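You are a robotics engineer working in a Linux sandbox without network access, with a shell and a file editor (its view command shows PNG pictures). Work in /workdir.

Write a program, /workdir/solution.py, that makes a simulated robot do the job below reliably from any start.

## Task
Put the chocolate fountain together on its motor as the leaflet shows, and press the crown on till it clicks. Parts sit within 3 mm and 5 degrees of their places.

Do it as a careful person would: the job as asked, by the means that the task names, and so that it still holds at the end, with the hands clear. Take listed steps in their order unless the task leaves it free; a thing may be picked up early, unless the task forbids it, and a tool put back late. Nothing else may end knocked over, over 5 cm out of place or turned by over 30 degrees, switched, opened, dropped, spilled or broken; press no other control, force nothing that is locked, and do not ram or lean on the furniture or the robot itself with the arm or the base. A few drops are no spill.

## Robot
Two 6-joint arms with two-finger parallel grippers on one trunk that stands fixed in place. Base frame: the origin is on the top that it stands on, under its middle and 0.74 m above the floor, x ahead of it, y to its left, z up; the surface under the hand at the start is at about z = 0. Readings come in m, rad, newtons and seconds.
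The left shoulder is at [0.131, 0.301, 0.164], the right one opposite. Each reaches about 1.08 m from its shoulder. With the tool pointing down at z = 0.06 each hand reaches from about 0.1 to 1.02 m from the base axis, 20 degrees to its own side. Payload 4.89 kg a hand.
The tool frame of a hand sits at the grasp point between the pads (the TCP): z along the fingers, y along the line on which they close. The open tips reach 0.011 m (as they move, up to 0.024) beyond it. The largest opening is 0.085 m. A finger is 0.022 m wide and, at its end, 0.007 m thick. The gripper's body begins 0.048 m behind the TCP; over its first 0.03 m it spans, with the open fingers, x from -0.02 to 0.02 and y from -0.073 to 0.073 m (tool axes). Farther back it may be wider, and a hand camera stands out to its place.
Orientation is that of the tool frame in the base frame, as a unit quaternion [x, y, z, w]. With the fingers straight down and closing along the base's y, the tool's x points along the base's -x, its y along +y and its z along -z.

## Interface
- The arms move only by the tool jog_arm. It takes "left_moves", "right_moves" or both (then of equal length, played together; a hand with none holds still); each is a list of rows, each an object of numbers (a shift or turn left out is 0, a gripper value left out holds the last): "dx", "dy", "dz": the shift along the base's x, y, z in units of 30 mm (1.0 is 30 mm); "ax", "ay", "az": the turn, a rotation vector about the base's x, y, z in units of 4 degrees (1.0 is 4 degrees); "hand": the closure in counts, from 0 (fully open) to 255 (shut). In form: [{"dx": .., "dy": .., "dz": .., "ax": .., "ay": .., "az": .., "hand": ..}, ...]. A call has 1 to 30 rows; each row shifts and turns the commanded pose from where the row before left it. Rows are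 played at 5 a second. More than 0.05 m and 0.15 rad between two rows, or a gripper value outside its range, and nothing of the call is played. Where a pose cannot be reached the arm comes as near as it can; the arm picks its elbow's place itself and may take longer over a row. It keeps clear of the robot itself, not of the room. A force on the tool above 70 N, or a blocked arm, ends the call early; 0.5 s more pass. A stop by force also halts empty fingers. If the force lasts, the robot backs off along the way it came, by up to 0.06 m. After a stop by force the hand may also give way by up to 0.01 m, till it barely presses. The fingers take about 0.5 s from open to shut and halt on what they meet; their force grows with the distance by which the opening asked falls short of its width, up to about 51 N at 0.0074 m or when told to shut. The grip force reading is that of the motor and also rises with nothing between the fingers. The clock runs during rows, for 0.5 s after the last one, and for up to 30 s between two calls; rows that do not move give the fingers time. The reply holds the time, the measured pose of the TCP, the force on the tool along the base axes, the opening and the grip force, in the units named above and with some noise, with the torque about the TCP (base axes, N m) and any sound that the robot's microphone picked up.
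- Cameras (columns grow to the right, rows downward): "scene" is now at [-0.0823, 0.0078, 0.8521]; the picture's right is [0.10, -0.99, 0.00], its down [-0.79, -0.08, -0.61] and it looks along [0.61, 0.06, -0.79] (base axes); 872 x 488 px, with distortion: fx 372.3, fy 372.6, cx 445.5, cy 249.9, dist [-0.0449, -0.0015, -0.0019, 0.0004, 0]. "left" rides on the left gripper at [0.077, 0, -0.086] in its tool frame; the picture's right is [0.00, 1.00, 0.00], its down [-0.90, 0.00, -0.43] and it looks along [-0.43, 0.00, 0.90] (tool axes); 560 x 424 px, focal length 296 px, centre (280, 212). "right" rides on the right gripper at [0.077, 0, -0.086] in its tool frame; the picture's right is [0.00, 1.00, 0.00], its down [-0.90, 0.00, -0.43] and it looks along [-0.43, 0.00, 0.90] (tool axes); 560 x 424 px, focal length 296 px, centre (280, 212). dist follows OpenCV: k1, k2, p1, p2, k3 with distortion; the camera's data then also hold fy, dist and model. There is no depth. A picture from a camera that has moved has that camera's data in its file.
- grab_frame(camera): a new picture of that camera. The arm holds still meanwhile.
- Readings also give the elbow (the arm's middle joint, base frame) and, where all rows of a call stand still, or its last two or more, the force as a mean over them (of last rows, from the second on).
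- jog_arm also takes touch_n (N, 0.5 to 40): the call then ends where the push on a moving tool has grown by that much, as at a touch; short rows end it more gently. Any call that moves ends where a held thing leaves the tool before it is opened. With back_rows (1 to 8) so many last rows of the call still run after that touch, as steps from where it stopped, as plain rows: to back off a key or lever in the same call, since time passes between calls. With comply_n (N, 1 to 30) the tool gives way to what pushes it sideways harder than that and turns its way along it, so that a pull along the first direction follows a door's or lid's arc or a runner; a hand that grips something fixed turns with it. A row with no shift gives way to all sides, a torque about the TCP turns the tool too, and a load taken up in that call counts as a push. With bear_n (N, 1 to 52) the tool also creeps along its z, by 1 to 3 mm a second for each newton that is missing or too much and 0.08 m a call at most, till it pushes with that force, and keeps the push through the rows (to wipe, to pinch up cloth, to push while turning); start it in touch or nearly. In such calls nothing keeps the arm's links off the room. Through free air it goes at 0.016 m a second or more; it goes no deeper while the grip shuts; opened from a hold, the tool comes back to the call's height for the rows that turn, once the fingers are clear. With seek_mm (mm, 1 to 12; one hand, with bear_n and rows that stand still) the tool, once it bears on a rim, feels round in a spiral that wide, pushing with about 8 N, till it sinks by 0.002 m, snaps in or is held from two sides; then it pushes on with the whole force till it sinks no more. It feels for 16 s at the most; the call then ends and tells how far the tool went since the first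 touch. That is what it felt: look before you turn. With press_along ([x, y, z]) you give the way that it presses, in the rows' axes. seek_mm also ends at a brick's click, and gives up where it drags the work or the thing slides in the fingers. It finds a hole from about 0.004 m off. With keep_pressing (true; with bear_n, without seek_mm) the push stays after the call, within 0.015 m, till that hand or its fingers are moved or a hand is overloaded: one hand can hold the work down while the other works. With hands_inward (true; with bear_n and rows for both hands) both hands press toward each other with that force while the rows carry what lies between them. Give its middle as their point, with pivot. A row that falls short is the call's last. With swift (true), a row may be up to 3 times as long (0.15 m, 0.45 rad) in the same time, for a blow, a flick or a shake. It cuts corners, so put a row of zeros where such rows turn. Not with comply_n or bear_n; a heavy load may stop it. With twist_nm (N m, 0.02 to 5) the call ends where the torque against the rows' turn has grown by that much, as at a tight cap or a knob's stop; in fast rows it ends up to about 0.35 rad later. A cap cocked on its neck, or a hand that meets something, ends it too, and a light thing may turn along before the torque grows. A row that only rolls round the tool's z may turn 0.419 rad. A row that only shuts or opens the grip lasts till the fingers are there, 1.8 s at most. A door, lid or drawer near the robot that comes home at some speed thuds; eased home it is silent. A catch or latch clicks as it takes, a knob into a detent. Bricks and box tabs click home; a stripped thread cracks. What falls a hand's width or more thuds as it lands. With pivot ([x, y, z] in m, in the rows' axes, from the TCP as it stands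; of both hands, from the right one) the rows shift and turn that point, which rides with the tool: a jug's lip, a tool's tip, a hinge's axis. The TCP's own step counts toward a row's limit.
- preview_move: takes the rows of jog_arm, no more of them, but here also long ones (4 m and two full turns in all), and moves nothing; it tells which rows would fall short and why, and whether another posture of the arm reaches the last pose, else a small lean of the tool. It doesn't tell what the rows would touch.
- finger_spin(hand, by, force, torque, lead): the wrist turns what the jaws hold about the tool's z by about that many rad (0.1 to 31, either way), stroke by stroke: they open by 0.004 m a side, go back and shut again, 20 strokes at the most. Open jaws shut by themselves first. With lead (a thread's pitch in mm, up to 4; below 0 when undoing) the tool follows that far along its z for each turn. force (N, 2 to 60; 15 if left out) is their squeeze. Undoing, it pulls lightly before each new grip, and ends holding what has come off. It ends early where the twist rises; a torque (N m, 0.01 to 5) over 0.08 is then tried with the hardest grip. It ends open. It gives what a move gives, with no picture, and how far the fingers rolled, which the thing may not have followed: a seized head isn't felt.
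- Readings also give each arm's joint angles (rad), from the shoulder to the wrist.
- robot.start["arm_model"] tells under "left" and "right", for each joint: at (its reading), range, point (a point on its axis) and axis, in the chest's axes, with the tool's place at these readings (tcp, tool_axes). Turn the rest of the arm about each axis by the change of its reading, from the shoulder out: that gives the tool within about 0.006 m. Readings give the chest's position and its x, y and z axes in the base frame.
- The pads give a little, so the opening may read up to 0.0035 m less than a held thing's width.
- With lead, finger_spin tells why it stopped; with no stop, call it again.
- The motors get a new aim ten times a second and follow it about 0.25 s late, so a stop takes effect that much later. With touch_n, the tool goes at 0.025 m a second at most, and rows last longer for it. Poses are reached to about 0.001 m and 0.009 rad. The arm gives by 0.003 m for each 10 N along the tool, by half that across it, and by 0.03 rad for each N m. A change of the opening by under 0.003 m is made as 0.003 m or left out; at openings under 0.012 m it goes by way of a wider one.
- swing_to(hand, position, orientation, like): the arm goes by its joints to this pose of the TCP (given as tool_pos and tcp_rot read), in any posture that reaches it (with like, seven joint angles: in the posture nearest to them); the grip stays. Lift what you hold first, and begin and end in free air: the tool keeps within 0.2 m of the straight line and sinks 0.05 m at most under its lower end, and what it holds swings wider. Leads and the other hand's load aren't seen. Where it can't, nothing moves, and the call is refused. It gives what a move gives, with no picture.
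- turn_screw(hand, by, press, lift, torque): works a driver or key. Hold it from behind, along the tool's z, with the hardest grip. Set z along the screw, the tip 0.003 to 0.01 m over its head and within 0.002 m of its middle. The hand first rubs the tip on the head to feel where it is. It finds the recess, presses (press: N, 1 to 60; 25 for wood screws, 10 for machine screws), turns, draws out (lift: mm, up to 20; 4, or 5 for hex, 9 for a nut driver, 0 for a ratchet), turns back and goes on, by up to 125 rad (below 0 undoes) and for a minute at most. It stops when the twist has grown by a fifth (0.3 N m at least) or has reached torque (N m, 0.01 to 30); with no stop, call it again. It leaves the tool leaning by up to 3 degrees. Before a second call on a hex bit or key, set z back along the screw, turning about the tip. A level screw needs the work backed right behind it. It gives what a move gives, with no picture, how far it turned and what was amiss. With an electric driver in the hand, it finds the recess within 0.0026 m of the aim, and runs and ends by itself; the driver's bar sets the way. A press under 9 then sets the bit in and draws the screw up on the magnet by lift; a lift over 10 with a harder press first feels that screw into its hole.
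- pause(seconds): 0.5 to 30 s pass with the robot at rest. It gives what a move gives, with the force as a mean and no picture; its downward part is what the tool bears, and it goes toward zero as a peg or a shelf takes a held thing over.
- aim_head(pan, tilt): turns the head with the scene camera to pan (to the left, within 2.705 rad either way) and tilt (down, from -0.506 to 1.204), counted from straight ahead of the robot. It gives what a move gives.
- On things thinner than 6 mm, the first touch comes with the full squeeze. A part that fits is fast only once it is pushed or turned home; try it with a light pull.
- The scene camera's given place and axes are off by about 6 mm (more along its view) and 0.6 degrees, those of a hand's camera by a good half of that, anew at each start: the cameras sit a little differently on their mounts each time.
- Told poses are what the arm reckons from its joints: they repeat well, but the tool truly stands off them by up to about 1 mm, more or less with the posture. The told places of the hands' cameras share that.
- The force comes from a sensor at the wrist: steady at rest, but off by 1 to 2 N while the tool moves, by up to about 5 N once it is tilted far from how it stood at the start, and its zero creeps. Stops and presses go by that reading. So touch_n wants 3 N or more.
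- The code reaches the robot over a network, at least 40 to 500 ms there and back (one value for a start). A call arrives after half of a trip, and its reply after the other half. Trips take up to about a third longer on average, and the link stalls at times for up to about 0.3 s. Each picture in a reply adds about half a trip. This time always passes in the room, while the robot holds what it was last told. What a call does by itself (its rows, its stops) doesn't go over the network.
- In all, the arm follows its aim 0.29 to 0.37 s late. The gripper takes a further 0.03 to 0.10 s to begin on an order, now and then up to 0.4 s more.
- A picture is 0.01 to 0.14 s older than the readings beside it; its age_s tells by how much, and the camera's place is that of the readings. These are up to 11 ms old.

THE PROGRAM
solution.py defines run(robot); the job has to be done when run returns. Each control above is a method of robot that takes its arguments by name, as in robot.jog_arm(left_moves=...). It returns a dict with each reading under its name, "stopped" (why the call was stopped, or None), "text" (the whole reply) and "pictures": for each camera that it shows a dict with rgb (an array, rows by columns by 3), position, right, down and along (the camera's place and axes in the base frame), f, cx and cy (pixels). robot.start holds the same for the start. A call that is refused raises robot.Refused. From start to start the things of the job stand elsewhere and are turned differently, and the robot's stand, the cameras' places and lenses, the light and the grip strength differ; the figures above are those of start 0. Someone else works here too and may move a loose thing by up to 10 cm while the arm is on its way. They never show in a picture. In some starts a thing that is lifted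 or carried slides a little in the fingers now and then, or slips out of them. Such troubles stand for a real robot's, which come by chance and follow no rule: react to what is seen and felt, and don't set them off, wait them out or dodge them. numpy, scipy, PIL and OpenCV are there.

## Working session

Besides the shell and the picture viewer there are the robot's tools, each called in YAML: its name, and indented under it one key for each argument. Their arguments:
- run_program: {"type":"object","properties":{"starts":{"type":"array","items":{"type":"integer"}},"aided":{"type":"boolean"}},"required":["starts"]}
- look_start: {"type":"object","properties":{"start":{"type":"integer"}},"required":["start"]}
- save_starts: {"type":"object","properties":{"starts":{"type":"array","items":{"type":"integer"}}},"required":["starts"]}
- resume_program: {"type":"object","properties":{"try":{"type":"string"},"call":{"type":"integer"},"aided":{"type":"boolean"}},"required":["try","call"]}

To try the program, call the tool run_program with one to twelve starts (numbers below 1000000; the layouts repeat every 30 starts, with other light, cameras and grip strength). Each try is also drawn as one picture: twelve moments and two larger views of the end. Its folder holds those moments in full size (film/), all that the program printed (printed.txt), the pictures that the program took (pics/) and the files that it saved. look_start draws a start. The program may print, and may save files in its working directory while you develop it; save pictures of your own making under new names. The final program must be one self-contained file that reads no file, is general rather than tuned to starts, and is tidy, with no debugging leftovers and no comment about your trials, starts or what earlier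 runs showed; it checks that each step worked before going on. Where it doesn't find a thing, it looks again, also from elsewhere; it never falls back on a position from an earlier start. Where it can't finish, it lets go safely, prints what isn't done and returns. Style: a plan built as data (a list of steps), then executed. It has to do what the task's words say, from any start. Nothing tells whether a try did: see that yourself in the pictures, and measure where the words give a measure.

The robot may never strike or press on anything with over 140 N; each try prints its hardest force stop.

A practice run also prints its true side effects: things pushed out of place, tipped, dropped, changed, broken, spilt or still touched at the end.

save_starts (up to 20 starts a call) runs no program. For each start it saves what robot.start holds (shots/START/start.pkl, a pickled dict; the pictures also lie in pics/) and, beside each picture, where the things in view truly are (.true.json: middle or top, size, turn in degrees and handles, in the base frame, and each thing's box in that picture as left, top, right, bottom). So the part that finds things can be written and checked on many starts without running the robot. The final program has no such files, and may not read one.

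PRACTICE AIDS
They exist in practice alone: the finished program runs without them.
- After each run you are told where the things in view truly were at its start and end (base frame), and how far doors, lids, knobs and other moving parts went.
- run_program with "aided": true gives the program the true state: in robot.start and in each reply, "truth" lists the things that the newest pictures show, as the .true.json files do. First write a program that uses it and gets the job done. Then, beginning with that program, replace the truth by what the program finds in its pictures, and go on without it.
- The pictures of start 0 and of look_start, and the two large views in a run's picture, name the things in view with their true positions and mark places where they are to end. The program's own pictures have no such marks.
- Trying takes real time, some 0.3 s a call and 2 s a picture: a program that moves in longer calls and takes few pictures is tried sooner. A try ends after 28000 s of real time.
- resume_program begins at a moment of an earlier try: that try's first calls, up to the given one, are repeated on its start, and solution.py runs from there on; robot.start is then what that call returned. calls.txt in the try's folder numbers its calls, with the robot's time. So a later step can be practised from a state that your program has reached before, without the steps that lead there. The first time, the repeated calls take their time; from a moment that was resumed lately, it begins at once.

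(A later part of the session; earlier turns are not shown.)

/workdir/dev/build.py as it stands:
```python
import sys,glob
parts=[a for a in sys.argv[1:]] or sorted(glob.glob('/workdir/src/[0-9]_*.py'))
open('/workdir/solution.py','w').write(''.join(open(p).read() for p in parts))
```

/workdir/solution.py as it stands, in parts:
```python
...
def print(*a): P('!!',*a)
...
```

```bash
cd /workdir; mkdir -p dev/old/src_028; cp src/*.py dev/old/src_028/; python dev/build.py; wc -l solution.py; grep -n -i "trial\|DEV\b\|inject\|pickle\|truth\|open(" solution.py; awk 'length>120{print FNR}' solution.py; python - <<'E'
import ast,re
s=open('/workdir/solution.py').read(); t=ast.parse(s)
names=[n.name for n in ast.walk(t) if isinstance(n,(ast.FunctionDef,ast.ClassDef))]+[x.id for n in t.body if isinstance(n,ast.Assign) for x in ast.walk(n.targets[0]) if isinstance(x,ast.Name)]
print([n for n in set(names) if len(re.findall(r'\b'+n+r'\b',s))<2])
E
sed -n '/^class Find/,/^class Fit/p' solution.py | sed -n '78,140p'; tail -42 solution.py
```

```text
1747 solution.py
[]
            for aside in (0, 110, -110):
                views.append(arm.look_at(target, distance, (heading + aside) * DEG))
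            arm.make_way([make_pose(target + 0.2 * UP, DOWN)])
        return [view for view in views if view] + [cell.view("scene")]

    def seek_together(self, cell, things, views):
        """Look for a stack that was moved as a whole."""
        if len(things) > 1:
            for thing in things:
                thing.foot, thing.axes = thing.last_place
            with suppress(Trouble):
                cell.confirm(things, views, reach=0.12)

    def seek(self, cell, thing, views, effort):
        """Look for a thing in the views; tells whether it was found."""
        for guesses, least in self.guesses(cell, thing, views, effort):
            if cell.choose(thing, views, guesses, least) and self.vouch(cell, thing, max(least - 0.05, STILL_THERE)):
                cell.unstack(thing)
                if not thing.last_place and not cell.rough():
                    cell.refit(views)
                return True
        return False

    def vouch(self, cell, thing, least):
        """Whether a part that was found again also shows in new pictures, aimed at its supposed place."""
        if thing.last_place and thing is not cell.leaflet:
            views = self.look_about(cell, thing.point(thing.height / 2), 0.28, -30)
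            if fit(cell, views, [thing], least) <= least:
                thing.foot = None
        return thing.foot is not None

    def guesses(self, cell, thing, views, effort):
        """Sets of guesses at a thing's place, each with the match that it takes to accept one."""
        area, guesses = TABLE, []
        if thing is cell.leaflet:
            rests = [(turn(heading * DEG * UP), 0.0, LYING) for heading in range(0, 360, 5)]
            heads = [view for view in views if view.camera == "scene"]
            yield cell.scan(thing, heads[-3:], rests, area * [0.7, 0.85]), 0.65 - 0.05 * effort
            return
        if isinstance(thing, Auger) and cell.parts["stand"].foot is not None:
            yield [(cell.parts["stand"].point(4 * MM), np.eye(3), SEATED)], STILL_THERE
        if thing.last_place:
            guesses.append((*thing.last_place, ANYHOW))
            area = square(thing.last_place[0], 0.14 * (1 + effort)) if effort < 3 else TABLE
        if step := fit_step(thing):
            guesses += step.guesses(cell)
        for support in (BOARD, 0)[:1 + effort]:
            guesses += cell.scan(thing, views, [(np.eye(3), support, STANDING)], area)
            if thing.last_place or effort > 1:
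                guesses += cell.scan(thing, views, [(DOWN, support + thing.height, STANDING)], area)[:3]
                guesses += cell.scan(thing, views, lying(thing, support, support), area)
        least = max(SURE - 0.04 * (effort + isinstance(thing, Auger)), STILL_THERE)
        yield guesses, least
        if step and thing.last_place and all(part.foot is not None for part in cell.stack):
            yield cell.scan_stack(thing, views), least
            if effort < 2:
                near = square(thing.last_place[0], 0.14 + 0.07 * effort)
                yield cell.scan(thing, views[:3], leaning(thing, BOARD), near, cell.stack), least
            yield guesses, max(least - 0.08, STILL_THERE)


@dataclass(eq=False)
class Fit:
    Press("crown", width=38, most_force=55),
    Leave(),
]


def fit_step(part):
    return next((step for step in PLAN if isinstance(step, Fit) and step.name == part.name), None)


def recover(cell):
    """After trouble, get the hands up and clear; what is still held stays in the fingers."""
    for arm in cell.arms:
        if arm.dropped():
            cell.lose(arm.load)
            arm.let_go()
        elif not arm.load and arm.position[2] < 0.3:
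            arm.retreat(backed_off(arm.pose, 0.07))
        if arm.position[2] < 0.29:
            arm.retreat(shifted(arm.pose, min(0.3 - arm.position[2], 0.2) * UP))


def run(robot):
    cell, failed = Cell(robot), []
    while (step := next((step for step in PLAN if not step.done(cell)), None)) and failed.count(step) < step.tries:
        try:
            step.run(cell)
        except (Trouble, robot.Refused) as trouble:
            print(f"Trouble in the step '{step}': {trouble}")
            with suppress(Trouble, robot.Refused):
                recover(cell)
        failed += [] if step.done(cell) else [step]
    if step is None:
        print("The fountain is together and its crown has clicked.")
        return
    print("Not done:", "; ".join(str(step) for step in PLAN if not step.done(cell)))
    for arm in cell.arms:
        for release in (lambda: fit_step(arm.load).set_aside(arm), lambda: set_down_here(arm)):
            with suppress(Trouble, robot.Refused):
                if arm.load:
                    release()
    with suppress(Trouble, robot.Refused):
        recover(cell)
```

run_program:
  starts: [1040,1041,1042,1043,1044,1045,1046,1047,1048,1049,1050,1051]

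```text
start 1040: the program ran to its end; ended at 489 s after 251 calls; force stops 0; side effects: none; picture: runs/029_start1040/film.png
truly, at the start (base frame, m): fountain motor middle [0.472, 0.025, 0.042], turned 87.0 degrees; fountain basin middle [0.471, -0.175, 0.028], turned 91.0 degrees; fountain tower middle [0.69, -0.128, 0.083], turned 96.0 degrees; fountain auger middle [0.613, -0.282, 0.097], turned 91.0 degrees; large fountain tier middle [0.501, 0.448, 0.026], turned 25.0 degrees; medium fountain tier middle [0.654, 0.11, 0.026], turned -64.0 degrees; small fountain tier middle [0.413, 0.271, 0.026], turned -16.0 degrees; fountain crown middle [0.632, 0.433, 0.022], turned 86.0 degrees; auger stand middle [0.613, -0.282, 0.026], turned 91.0 degrees; grey prep board middle [0.521, 0.076, 0.004], turned 91.0 degrees; fountain leaflet middle [0.22, 0.028, 0.133], turned 93.0 degrees
truly, at the end (base frame, m): fountain motor middle [0.472, 0.025, 0.042], turned 87.0 degrees; fountain basin middle [0.472, 0.025, 0.084], turned 111.0 degrees; fountain tower middle [0.473, 0.025, 0.153], turned 116.0 degrees; fountain auger middle [0.473, 0.026, 0.163], turned 129.0 degrees; large fountain tier middle [0.473, 0.025, 0.133], turned -116.0 degrees; medium fountain tier middle [0.473, 0.025, 0.163], turned -85.0 degrees; small fountain tier middle [0.473, 0.025, 0.191], turned 5.0 degrees; fountain crown middle [0.473, 0.025, 0.23], turned -33.0 degrees
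The fountain is together and its crown has clicked.

start 1041: the program ran to its end; ended at 535 s after 266 calls; force stops 0; side effects: none; picture: runs/029_start1041/film.png
truly, at the start (base frame, m): fountain motor middle [0.514, 0.028, 0.042], turned -83.0 degrees; fountain basin middle [0.485, -0.2, 0.028], turned 90.0 degrees; fountain tower middle [0.537, -0.337, 0.083], turned -167.0 degrees; fountain auger middle [0.625, -0.31, 0.097], turned 90.0 degrees; large fountain tier middle [0.442, 0.47, 0.026], turned 18.0 degrees; medium fountain tier middle [0.673, 0.181, 0.026], turned 85.0 degrees; small fountain tier middle [0.437, 0.196, 0.026], turned -155.0 degrees; fountain crown middle [0.635, 0.425, 0.022], turned 43.0 degrees; grey prep board middle [0.54, 0.05, 0.004], turned 90.0 degrees; auger stand middle [0.625, -0.31, 0.026], turned 90.0 degrees; fountain leaflet middle [0.208, -0.044, 0.133], turned 101.0 degrees
truly, at the end (base frame, m): fountain motor middle [0.514, 0.028, 0.042], turned -83.0 degrees; fountain basin middle [0.515, 0.027, 0.084], turned 109.0 degrees; fountain tower middle [0.515, 0.028, 0.153], turned -127.0 degrees; fountain auger middle [0.516, 0.029, 0.163], turned 127.0 degrees; large fountain tier middle [0.515, 0.027, 0.133], turned -43.0 degrees; medium fountain tier middle [0.514, 0.028, 0.163], turned 75.0 degrees; small fountain tier middle [0.515, 0.027, 0.191], turned -175.0 degrees; fountain crown middle [0.515, 0.028, 0.23], turned 3.0 degrees; auger stand middle [0.625, -0.31, 0.026], turned 90.0 degrees
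Trouble in the step 'put the basin on the motor': the basin is not where it was
The fountain is together and its crown has clicked.

start 1042: the program ran to its end; ended at 497 s after 253 calls; force stops 0; side effects: none; picture: runs/029_start1042/film.png
truly, at the start (base frame, m): fountain motor middle [0.573, 0.088, 0.042], turned 30.0 degrees; fountain basin middle [0.479, -0.182, 0.028], turned 90.0 degrees; fountain tower middle [0.473, -0.058, 0.083], turned 107.0 degrees; fountain auger middle [0.619, -0.292, 0.097], turned 90.0 degrees; large fountain tier middle [0.479, 0.425, 0.026], turned 156.0 degrees; medium fountain tier middle [0.549, 0.265, 0.026], turned 67.0 degrees; small fountain tier middle [0.385, 0.161, 0.026], turned 64.0 degrees; fountain crown middle [0.612, 0.441, 0.022], turned 113.0 degrees; grey prep board middle [0.534, 0.068, 0.004], turned 90.0 degrees; auger stand middle [0.619, -0.292, 0.026], turned 90.0 degrees; fountain leaflet middle [0.191, -0.076, 0.133], turned 91.0 degrees
truly, at the end (base frame, m): fountain motor middle [0.573, 0.088, 0.042], turned 30.0 degrees; fountain basin middle [0.573, 0.087, 0.084], turned 110.0 degrees; fountain tower middle [0.573, 0.087, 0.153], turned 116.0 degrees; fountain auger middle [0.574, 0.086, 0.163], turned 114.0 degrees; large fountain tier middle [0.574, 0.087, 0.133], turned 105.0 degrees; medium fountain tier middle [0.573, 0.086, 0.163], turned 48.0 degrees; small fountain tier middle [0.574, 0.087, 0.191], turned 54.0 degrees; fountain crown middle [0.573, 0.087, 0.23], turned 74.0 degrees
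The fountain is together and its crown has clicked.

start 1043: the program ran to its end; ended at 426 s after 239 calls; force stops 0; side effects: none; picture: runs/029_start1043/film.png
truly, at the start (base frame, m): fountain motor middle [0.537, -0.004, 0.042], turned 60.0 degrees; fountain basin middle [0.485, -0.224, 0.028], turned 90.0 degrees; fountain tower middle [0.708, -0.213, 0.083], turned 30.0 degrees; fountain auger middle [0.626, -0.334, 0.097], turned 90.0 degrees; large fountain tier middle [0.475, 0.442, 0.026], turned -77.0 degrees; medium fountain tier middle [0.66, 0.196, 0.026], turned 50.0 degrees; small fountain tier middle [0.402, 0.243, 0.026], turned -9.0 degrees; fountain crown middle [0.609, 0.442, 0.022], turned -31.0 degrees; auger stand middle [0.626, -0.334, 0.026], turned 90.0 degrees; grey prep board middle [0.539, 0.026, 0.004], turned 90.0 degrees; fountain leaflet middle [0.235, -0.126, 0.133], turned 88.0 degrees
truly, at the end (base frame, m): fountain motor middle [0.537, -0.004, 0.042], turned 60.0 degrees; fountain basin middle [0.537, -0.004, 0.084], turned 110.0 degrees; fountain tower middle [0.537, -0.004, 0.153], turned 40.0 degrees; fountain auger middle [0.538, -0.004, 0.163], turned 127.0 degrees; large fountain tier middle [0.538, -0.004, 0.133], turned -136.0 degrees; medium fountain tier middle [0.537, -0.004, 0.163], turned 29.0 degrees; small fountain tier middle [0.537, -0.005, 0.191], turned -50.0 degrees; fountain crown middle [0.537, -0.004, 0.23], turned -82.0 degrees; auger stand middle [0.626, -0.334, 0.026], turned 90.0 degrees; fountain leaflet middle [0.235, -0.126, 0.133], turned 88.0 degrees; grey prep board middle [0.539, 0.026, 0.004], turned 90.0 degrees
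The fountain is together and its crown has clicked.

start 1044: the program ran to its end; ended at 472 s after 269 calls; force stops 0; side effects: none; picture: runs/029_start1044/film.png
truly, at the start (base frame, m): fountain motor middle [0.616, -0.096, 0.042], turned 2.0 degrees; fountain basin middle [0.471, -0.321, 0.028], turned -171.0 degrees; fountain tower middle [0.651, -0.329, 0.083], turned 148.0 degrees; fountain auger middle [0.616, -0.478, 0.097], turned 89.0 degrees; large fountain tier middle [0.489, 0.285, 0.026], turned 117.0 degrees; medium fountain tier middle [0.658, 0.063, 0.026], turned -74.0 degrees; small fountain tier middle [0.425, -0.116, 0.026], turned 165.0 degrees; fountain crown middle [0.652, 0.266, 0.022], turned 132.0 degrees; auger stand middle [0.616, -0.478, 0.026], turned 89.0 degrees; grey prep board middle [0.535, -0.118, 0.004], turned 89.0 degrees; fountain leaflet middle [0.212, -0.132, 0.133], turned 96.0 degrees
truly, at the end (base frame, m): fountain motor middle [0.616, -0.097, 0.042], turned 2.0 degrees; fountain basin middle [0.617, -0.097, 0.084], turned -151.0 degrees; fountain tower middle [0.618, -0.097, 0.153], turned 168.0 degrees; fountain auger middle [0.618, -0.096, 0.163], turned 123.0 degrees; large fountain tier middle [0.617, -0.097, 0.133], turned 71.0 degrees; medium fountain tier middle [0.617, -0.097, 0.163], turned -85.0 degrees; small fountain tier middle [0.617, -0.097, 0.191], turned 174.0 degrees; fountain crown middle [0.618, -0.097, 0.23], turned 101.0 degrees; fountain leaflet middle [0.212, -0.132, 0.133], turned 96.0 degrees; grey prep board middle [0.535, -0.118, 0.004], turned 89.0 degrees; auger stand middle [0.616, -0.478, 0.026], turned 89.0 degrees
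The fountain is together and its crown has clicked.

start 1045: the program ran to its end; ended at 468 s after 273 calls; force stops 0; side effects: none; picture: runs/029_start1045/film.png
truly, at the start (base frame, m): fountain motor middle [0.481, 0.0, 0.042], turned -142.0 degrees; fountain basin middle [0.485, -0.2, 0.028], turned 91.0 degrees; fountain tower middle [0.621, -0.176, 0.083], turned -122.0 degrees; fountain auger middle [0.626, -0.309, 0.097], turned 91.0 degrees; large fountain tier middle [0.474, 0.38, 0.026], turned 91.0 degrees; medium fountain tier middle [0.607, 0.351, 0.026], turned -96.0 degrees; small fountain tier middle [0.46, 0.229, 0.026], turned 91.0 degrees; fountain crown middle [0.645, 0.086, 0.022], turned -143.0 degrees; fountain leaflet middle [0.212, -0.099, 0.133], turned 100.0 degrees; grey prep board middle [0.537, 0.05, 0.004], turned 91.0 degrees; auger stand middle [0.626, -0.309, 0.026], turned 91.0 degrees
truly, at the end (base frame, m): fountain motor middle [0.481, 0.0, 0.042], turned -142.0 degrees; fountain basin middle [0.481, 0.0, 0.084], turned 110.0 degrees; fountain tower middle [0.481, 0.001, 0.153], turned -102.0 degrees; fountain auger middle [0.482, 0.001, 0.163], turned 121.0 degrees; large fountain tier middle [0.481, 0.002, 0.133], turned 40.0 degrees; medium fountain tier middle [0.482, 0.001, 0.163], turned -143.0 degrees; small fountain tier middle [0.482, 0.001, 0.191], turned 61.0 degrees; fountain crown middle [0.481, 0.001, 0.23], turned -152.0 degrees; fountain leaflet middle [0.212, -0.099, 0.133], turned 100.0 degrees; auger stand middle [0.626, -0.309, 0.026], turned 91.0 degrees
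Trouble in the step 'put the medium tier on the tower': the medium tier slipped out of the fingers
The fountain is together and its crown has clicked.

start 1046: the program ran to its end; ended at 404 s after 246 calls; force stops 0; side effects: none; picture: runs/029_start1046/film.png
truly, at the start (base frame, m): fountain motor middle [0.404, 0.03, 0.042], turned -64.0 degrees; fountain basin middle [0.538, -0.109, 0.028], turned -46.0 degrees; fountain tower middle [0.541, 0.077, 0.083], turned 135.0 degrees; fountain auger middle [0.694, -0.171, 0.097], turned 135.0 degrees; large fountain tier middle [0.148, 0.278, 0.026], turned -74.0 degrees; medium fountain tier middle [0.326, 0.226, 0.026], turned -123.0 degrees; small fountain tier middle [0.159, 0.028, 0.026], turned 69.0 degrees; fountain crown middle [0.231, 0.119, 0.022], turned 39.0 degrees; auger stand middle [0.694, -0.171, 0.026], turned 135.0 degrees; grey prep board middle [0.38, 0.024, 0.004], turned 135.0 degrees
truly, at the end (base frame, m): fountain motor middle [0.404, 0.03, 0.042], turned -64.0 degrees; fountain basin middle [0.404, 0.03, 0.084], turned -46.0 degrees; fountain tower middle [0.404, 0.03, 0.153], turned 125.0 degrees; fountain auger middle [0.405, 0.029, 0.163], turned 132.0 degrees; large fountain tier middle [0.404, 0.03, 0.133], turned -75.0 degrees; medium fountain tier middle [0.404, 0.03, 0.163], turned -152.0 degrees; small fountain tier middle [0.403, 0.03, 0.191], turned 79.0 degrees; fountain crown middle [0.404, 0.03, 0.23], turned 19.0 degrees; fountain leaflet middle [0.272, -0.338, 0.133], turned 137.0 degrees; grey prep board middle [0.38, 0.024, 0.004], turned 135.0 degrees
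The fountain is together and its crown has clicked.

start 1047: the program ran to its end; ended at 448 s after 251 calls; force stops 0; side effects: none; picture: runs/029_start1047/film.png
truly, at the start (base frame, m): fountain motor middle [0.529, 0.023, 0.042], turned 1.0 degrees; fountain basin middle [0.474, -0.258, 0.028], turned 90.0 degrees; fountain tower middle [0.6, -0.261, 0.083], turned 113.0 degrees; fountain auger middle [0.614, -0.367, 0.097], turned 90.0 degrees; large fountain tier middle [0.473, 0.368, 0.026], turned -118.0 degrees; medium fountain tier middle [0.604, 0.183, 0.026], turned 90.0 degrees; small fountain tier middle [0.365, 0.133, 0.026], turned -148.0 degrees; fountain crown middle [0.656, 0.315, 0.022], turned -101.0 degrees; auger stand middle [0.614, -0.367, 0.026], turned 90.0 degrees; grey prep board middle [0.529, -0.008, 0.004], turned 90.0 degrees
truly, at the end (base frame, m): fountain motor middle [0.529, 0.023, 0.042], turned 1.0 degrees; fountain basin middle [0.529, 0.024, 0.084], turned 110.0 degrees; fountain tower middle [0.529, 0.024, 0.153], turned 132.0 degrees; fountain auger middle [0.529, 0.025, 0.163], turned 111.0 degrees; large fountain tier middle [0.53, 0.024, 0.133], turned 164.0 degrees; medium fountain tier middle [0.529, 0.024, 0.163], turned 105.0 degrees; small fountain tier middle [0.529, 0.024, 0.191], turned -151.0 degrees; fountain crown middle [0.529, 0.024, 0.23], turned -131.0 degrees
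The fountain is together and its crown has clicked.

start 1048: the program ran to its end; ended at 417 s after 239 calls; force stops 0; side effects: none; picture: runs/029_start1048/film.png
truly, at the start (base frame, m): fountain motor middle [0.599, 0.1, 0.042], turned 128.0 degrees; fountain basin middle [0.486, -0.125, 0.028], turned -92.0 degrees; fountain tower middle [0.52, -0.266, 0.083], turned 132.0 degrees; fountain auger middle [0.611, -0.271, 0.097], turned 89.0 degrees; large fountain tier middle [0.533, 0.461, 0.026], turned 174.0 degrees; medium fountain tier middle [0.636, 0.287, 0.026], turned 8.0 degrees; small fountain tier middle [0.425, 0.162, 0.026], turned 91.0 degrees; fountain crown middle [0.661, 0.484, 0.022], turned -20.0 degrees; fountain leaflet middle [0.192, -0.124, 0.133], turned 84.0 degrees; grey prep board middle [0.532, 0.09, 0.004], turned 89.0 degrees; auger stand middle [0.611, -0.271, 0.026], turned 89.0 degrees
truly, at the end (base frame, m): fountain motor middle [0.599, 0.1, 0.042], turned 128.0 degrees; fountain basin middle [0.598, 0.1, 0.084], turned -72.0 degrees; fountain tower middle [0.599, 0.099, 0.153], turned 162.0 degrees; fountain auger middle [0.599, 0.099, 0.163], turned 111.0 degrees; large fountain tier middle [0.599, 0.1, 0.133], turned 88.0 degrees; medium fountain tier middle [0.599, 0.1, 0.163], turned -6.0 degrees; small fountain tier middle [0.598, 0.099, 0.191], turned 86.0 degrees; fountain crown middle [0.599, 0.099, 0.23], turned -60.0 degrees
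The fountain is together and its crown has clicked.

start 1049: the program ran to its end; ended at 565 s after 281 calls; force stops 0; side effects: none; picture: runs/029_start1049/film.png
truly, at the start (base frame, m): fountain motor middle [0.631, 0.089, 0.042], turned 25.0 degrees; fountain basin middle [0.483, -0.167, 0.028], turned 91.0 degrees; fountain tower middle [0.639, -0.155, 0.083], turned -130.0 degrees; fountain auger middle [0.625, -0.274, 0.097], turned 91.0 degrees; large fountain tier middle [0.631, 0.469, 0.026], turned 150.0 degrees; medium fountain tier middle [0.606, 0.275, 0.026], turned 91.0 degrees; small fountain tier middle [0.356, 0.216, 0.025], turned -104.0 degrees; fountain crown middle [0.494, 0.245, 0.022], turned -35.0 degrees; grey prep board middle [0.534, 0.084, 0.004], turned 91.0 degrees; fountain leaflet middle [0.205, -0.102, 0.133], turned 98.0 degrees; auger stand middle [0.625, -0.274, 0.026], turned 91.0 degrees
truly, at the end (base frame, m): fountain motor middle [0.631, 0.089, 0.042], turned 25.0 degrees; fountain basin middle [0.631, 0.089, 0.084], turned 115.0 degrees; fountain tower middle [0.631, 0.089, 0.153], turned -110.0 degrees; fountain auger middle [0.632, 0.09, 0.163], turned 123.0 degrees; large fountain tier middle [0.631, 0.089, 0.133], turned 110.0 degrees; medium fountain tier middle [0.631, 0.089, 0.163], turned 68.0 degrees; small fountain tier middle [0.631, 0.09, 0.191], turned -117.0 degrees; fountain crown middle [0.631, 0.089, 0.23], turned -52.0 degrees; fountain leaflet middle [0.205, -0.102, 0.133], turned 98.0 degrees; auger stand middle [0.625, -0.274, 0.026], turned 91.0 degrees
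Trouble in the step 'put the small tier on the tower': the small tier is not where it was
The fountain is together and its crown has clicked.

start 1050: the program ran to its end; ended at 401 s after 252 calls; force stops 0; side effects: none; picture: runs/029_start1050/film.png
truly, at the start (base frame, m): fountain motor middle [0.5, 0.07, 0.042], turned 90.0 degrees; fountain basin middle [0.486, -0.18, 0.028], turned 90.0 degrees; fountain tower middle [0.659, 0.033, 0.083], turned 93.0 degrees; fountain auger middle [0.626, -0.29, 0.097], turned 90.0 degrees; large fountain tier middle [0.511, 0.43, 0.026], turned 73.0 degrees; medium fountain tier middle [0.649, 0.21, 0.026], turned 168.0 degrees; small fountain tier middle [0.402, 0.212, 0.026], turned 66.0 degrees; fountain crown middle [0.687, 0.423, 0.022], turned -119.0 degrees; grey prep board middle [0.54, 0.07, 0.004], turned 90.0 degrees; auger stand middle [0.626, -0.29, 0.026], turned 90.0 degrees; fountain leaflet middle [0.229, -0.094, 0.133], turned 90.0 degrees
truly, at the end (base frame, m): fountain motor middle [0.5, 0.07, 0.042], turned 90.0 degrees; fountain basin middle [0.501, 0.07, 0.084], turned 110.0 degrees; fountain tower middle [0.501, 0.07, 0.153], turned 94.0 degrees; fountain auger middle [0.501, 0.071, 0.163], turned 123.0 degrees; large fountain tier middle [0.501, 0.07, 0.133], turned 33.0 degrees; medium fountain tier middle [0.502, 0.07, 0.163], turned 147.0 degrees; small fountain tier middle [0.501, 0.07, 0.191], turned 45.0 degrees; fountain crown middle [0.501, 0.07, 0.23], turned -159.0 degrees; fountain leaflet middle [0.229, -0.094, 0.133], turned 90.0 degrees; auger stand middle [0.626, -0.29, 0.026], turned 90.0 degrees
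The fountain is together and its crown has clicked.

start 1051: the program ran to its end; ended at 476 s after 263 calls; force stops 0; side effects: none; picture: runs/029_start1051/film.png
truly, at the start (base frame, m): fountain motor middle [0.493, -0.041, 0.042], turned 91.0 degrees; fountain basin middle [0.481, -0.291, 0.028], turned 91.0 degrees; fountain tower middle [0.651, -0.214, 0.083], turned 117.0 degrees; fountain auger middle [0.622, -0.4, 0.097], turned 91.0 degrees; large fountain tier middle [0.49, 0.361, 0.026], turned -82.0 degrees; medium fountain tier middle [0.662, -0.002, 0.026], turned -57.0 degrees; small fountain tier middle [0.42, 0.097, 0.026], turned -137.0 degrees; fountain crown middle [0.695, 0.199, 0.022], turned -83.0 degrees; grey prep board middle [0.533, -0.041, 0.004], turned 91.0 degrees; auger stand middle [0.622, -0.4, 0.026], turned 91.0 degrees; fountain leaflet middle [0.213, -0.161, 0.133], turned 92.0 degrees
truly, at the end (base frame, m): fountain motor middle [0.493, -0.041, 0.042], turned 91.0 degrees; fountain basin middle [0.494, -0.042, 0.084], turned 121.0 degrees; fountain tower middle [0.494, -0.042, 0.153], turned 136.0 degrees; fountain auger middle [0.495, -0.042, 0.163], turned 136.0 degrees; large fountain tier middle [0.494, -0.043, 0.133], turned -132.0 degrees; medium fountain tier middle [0.494, -0.043, 0.163], turned -63.0 degrees; small fountain tier middle [0.494, -0.042, 0.191], turned -157.0 degrees; fountain crown middle [0.494, -0.042, 0.23], turned -117.0 degrees; fountain leaflet middle [0.213, -0.161, 0.133], turned 92.0 degrees
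The fountain is together and its crown has clicked.
```

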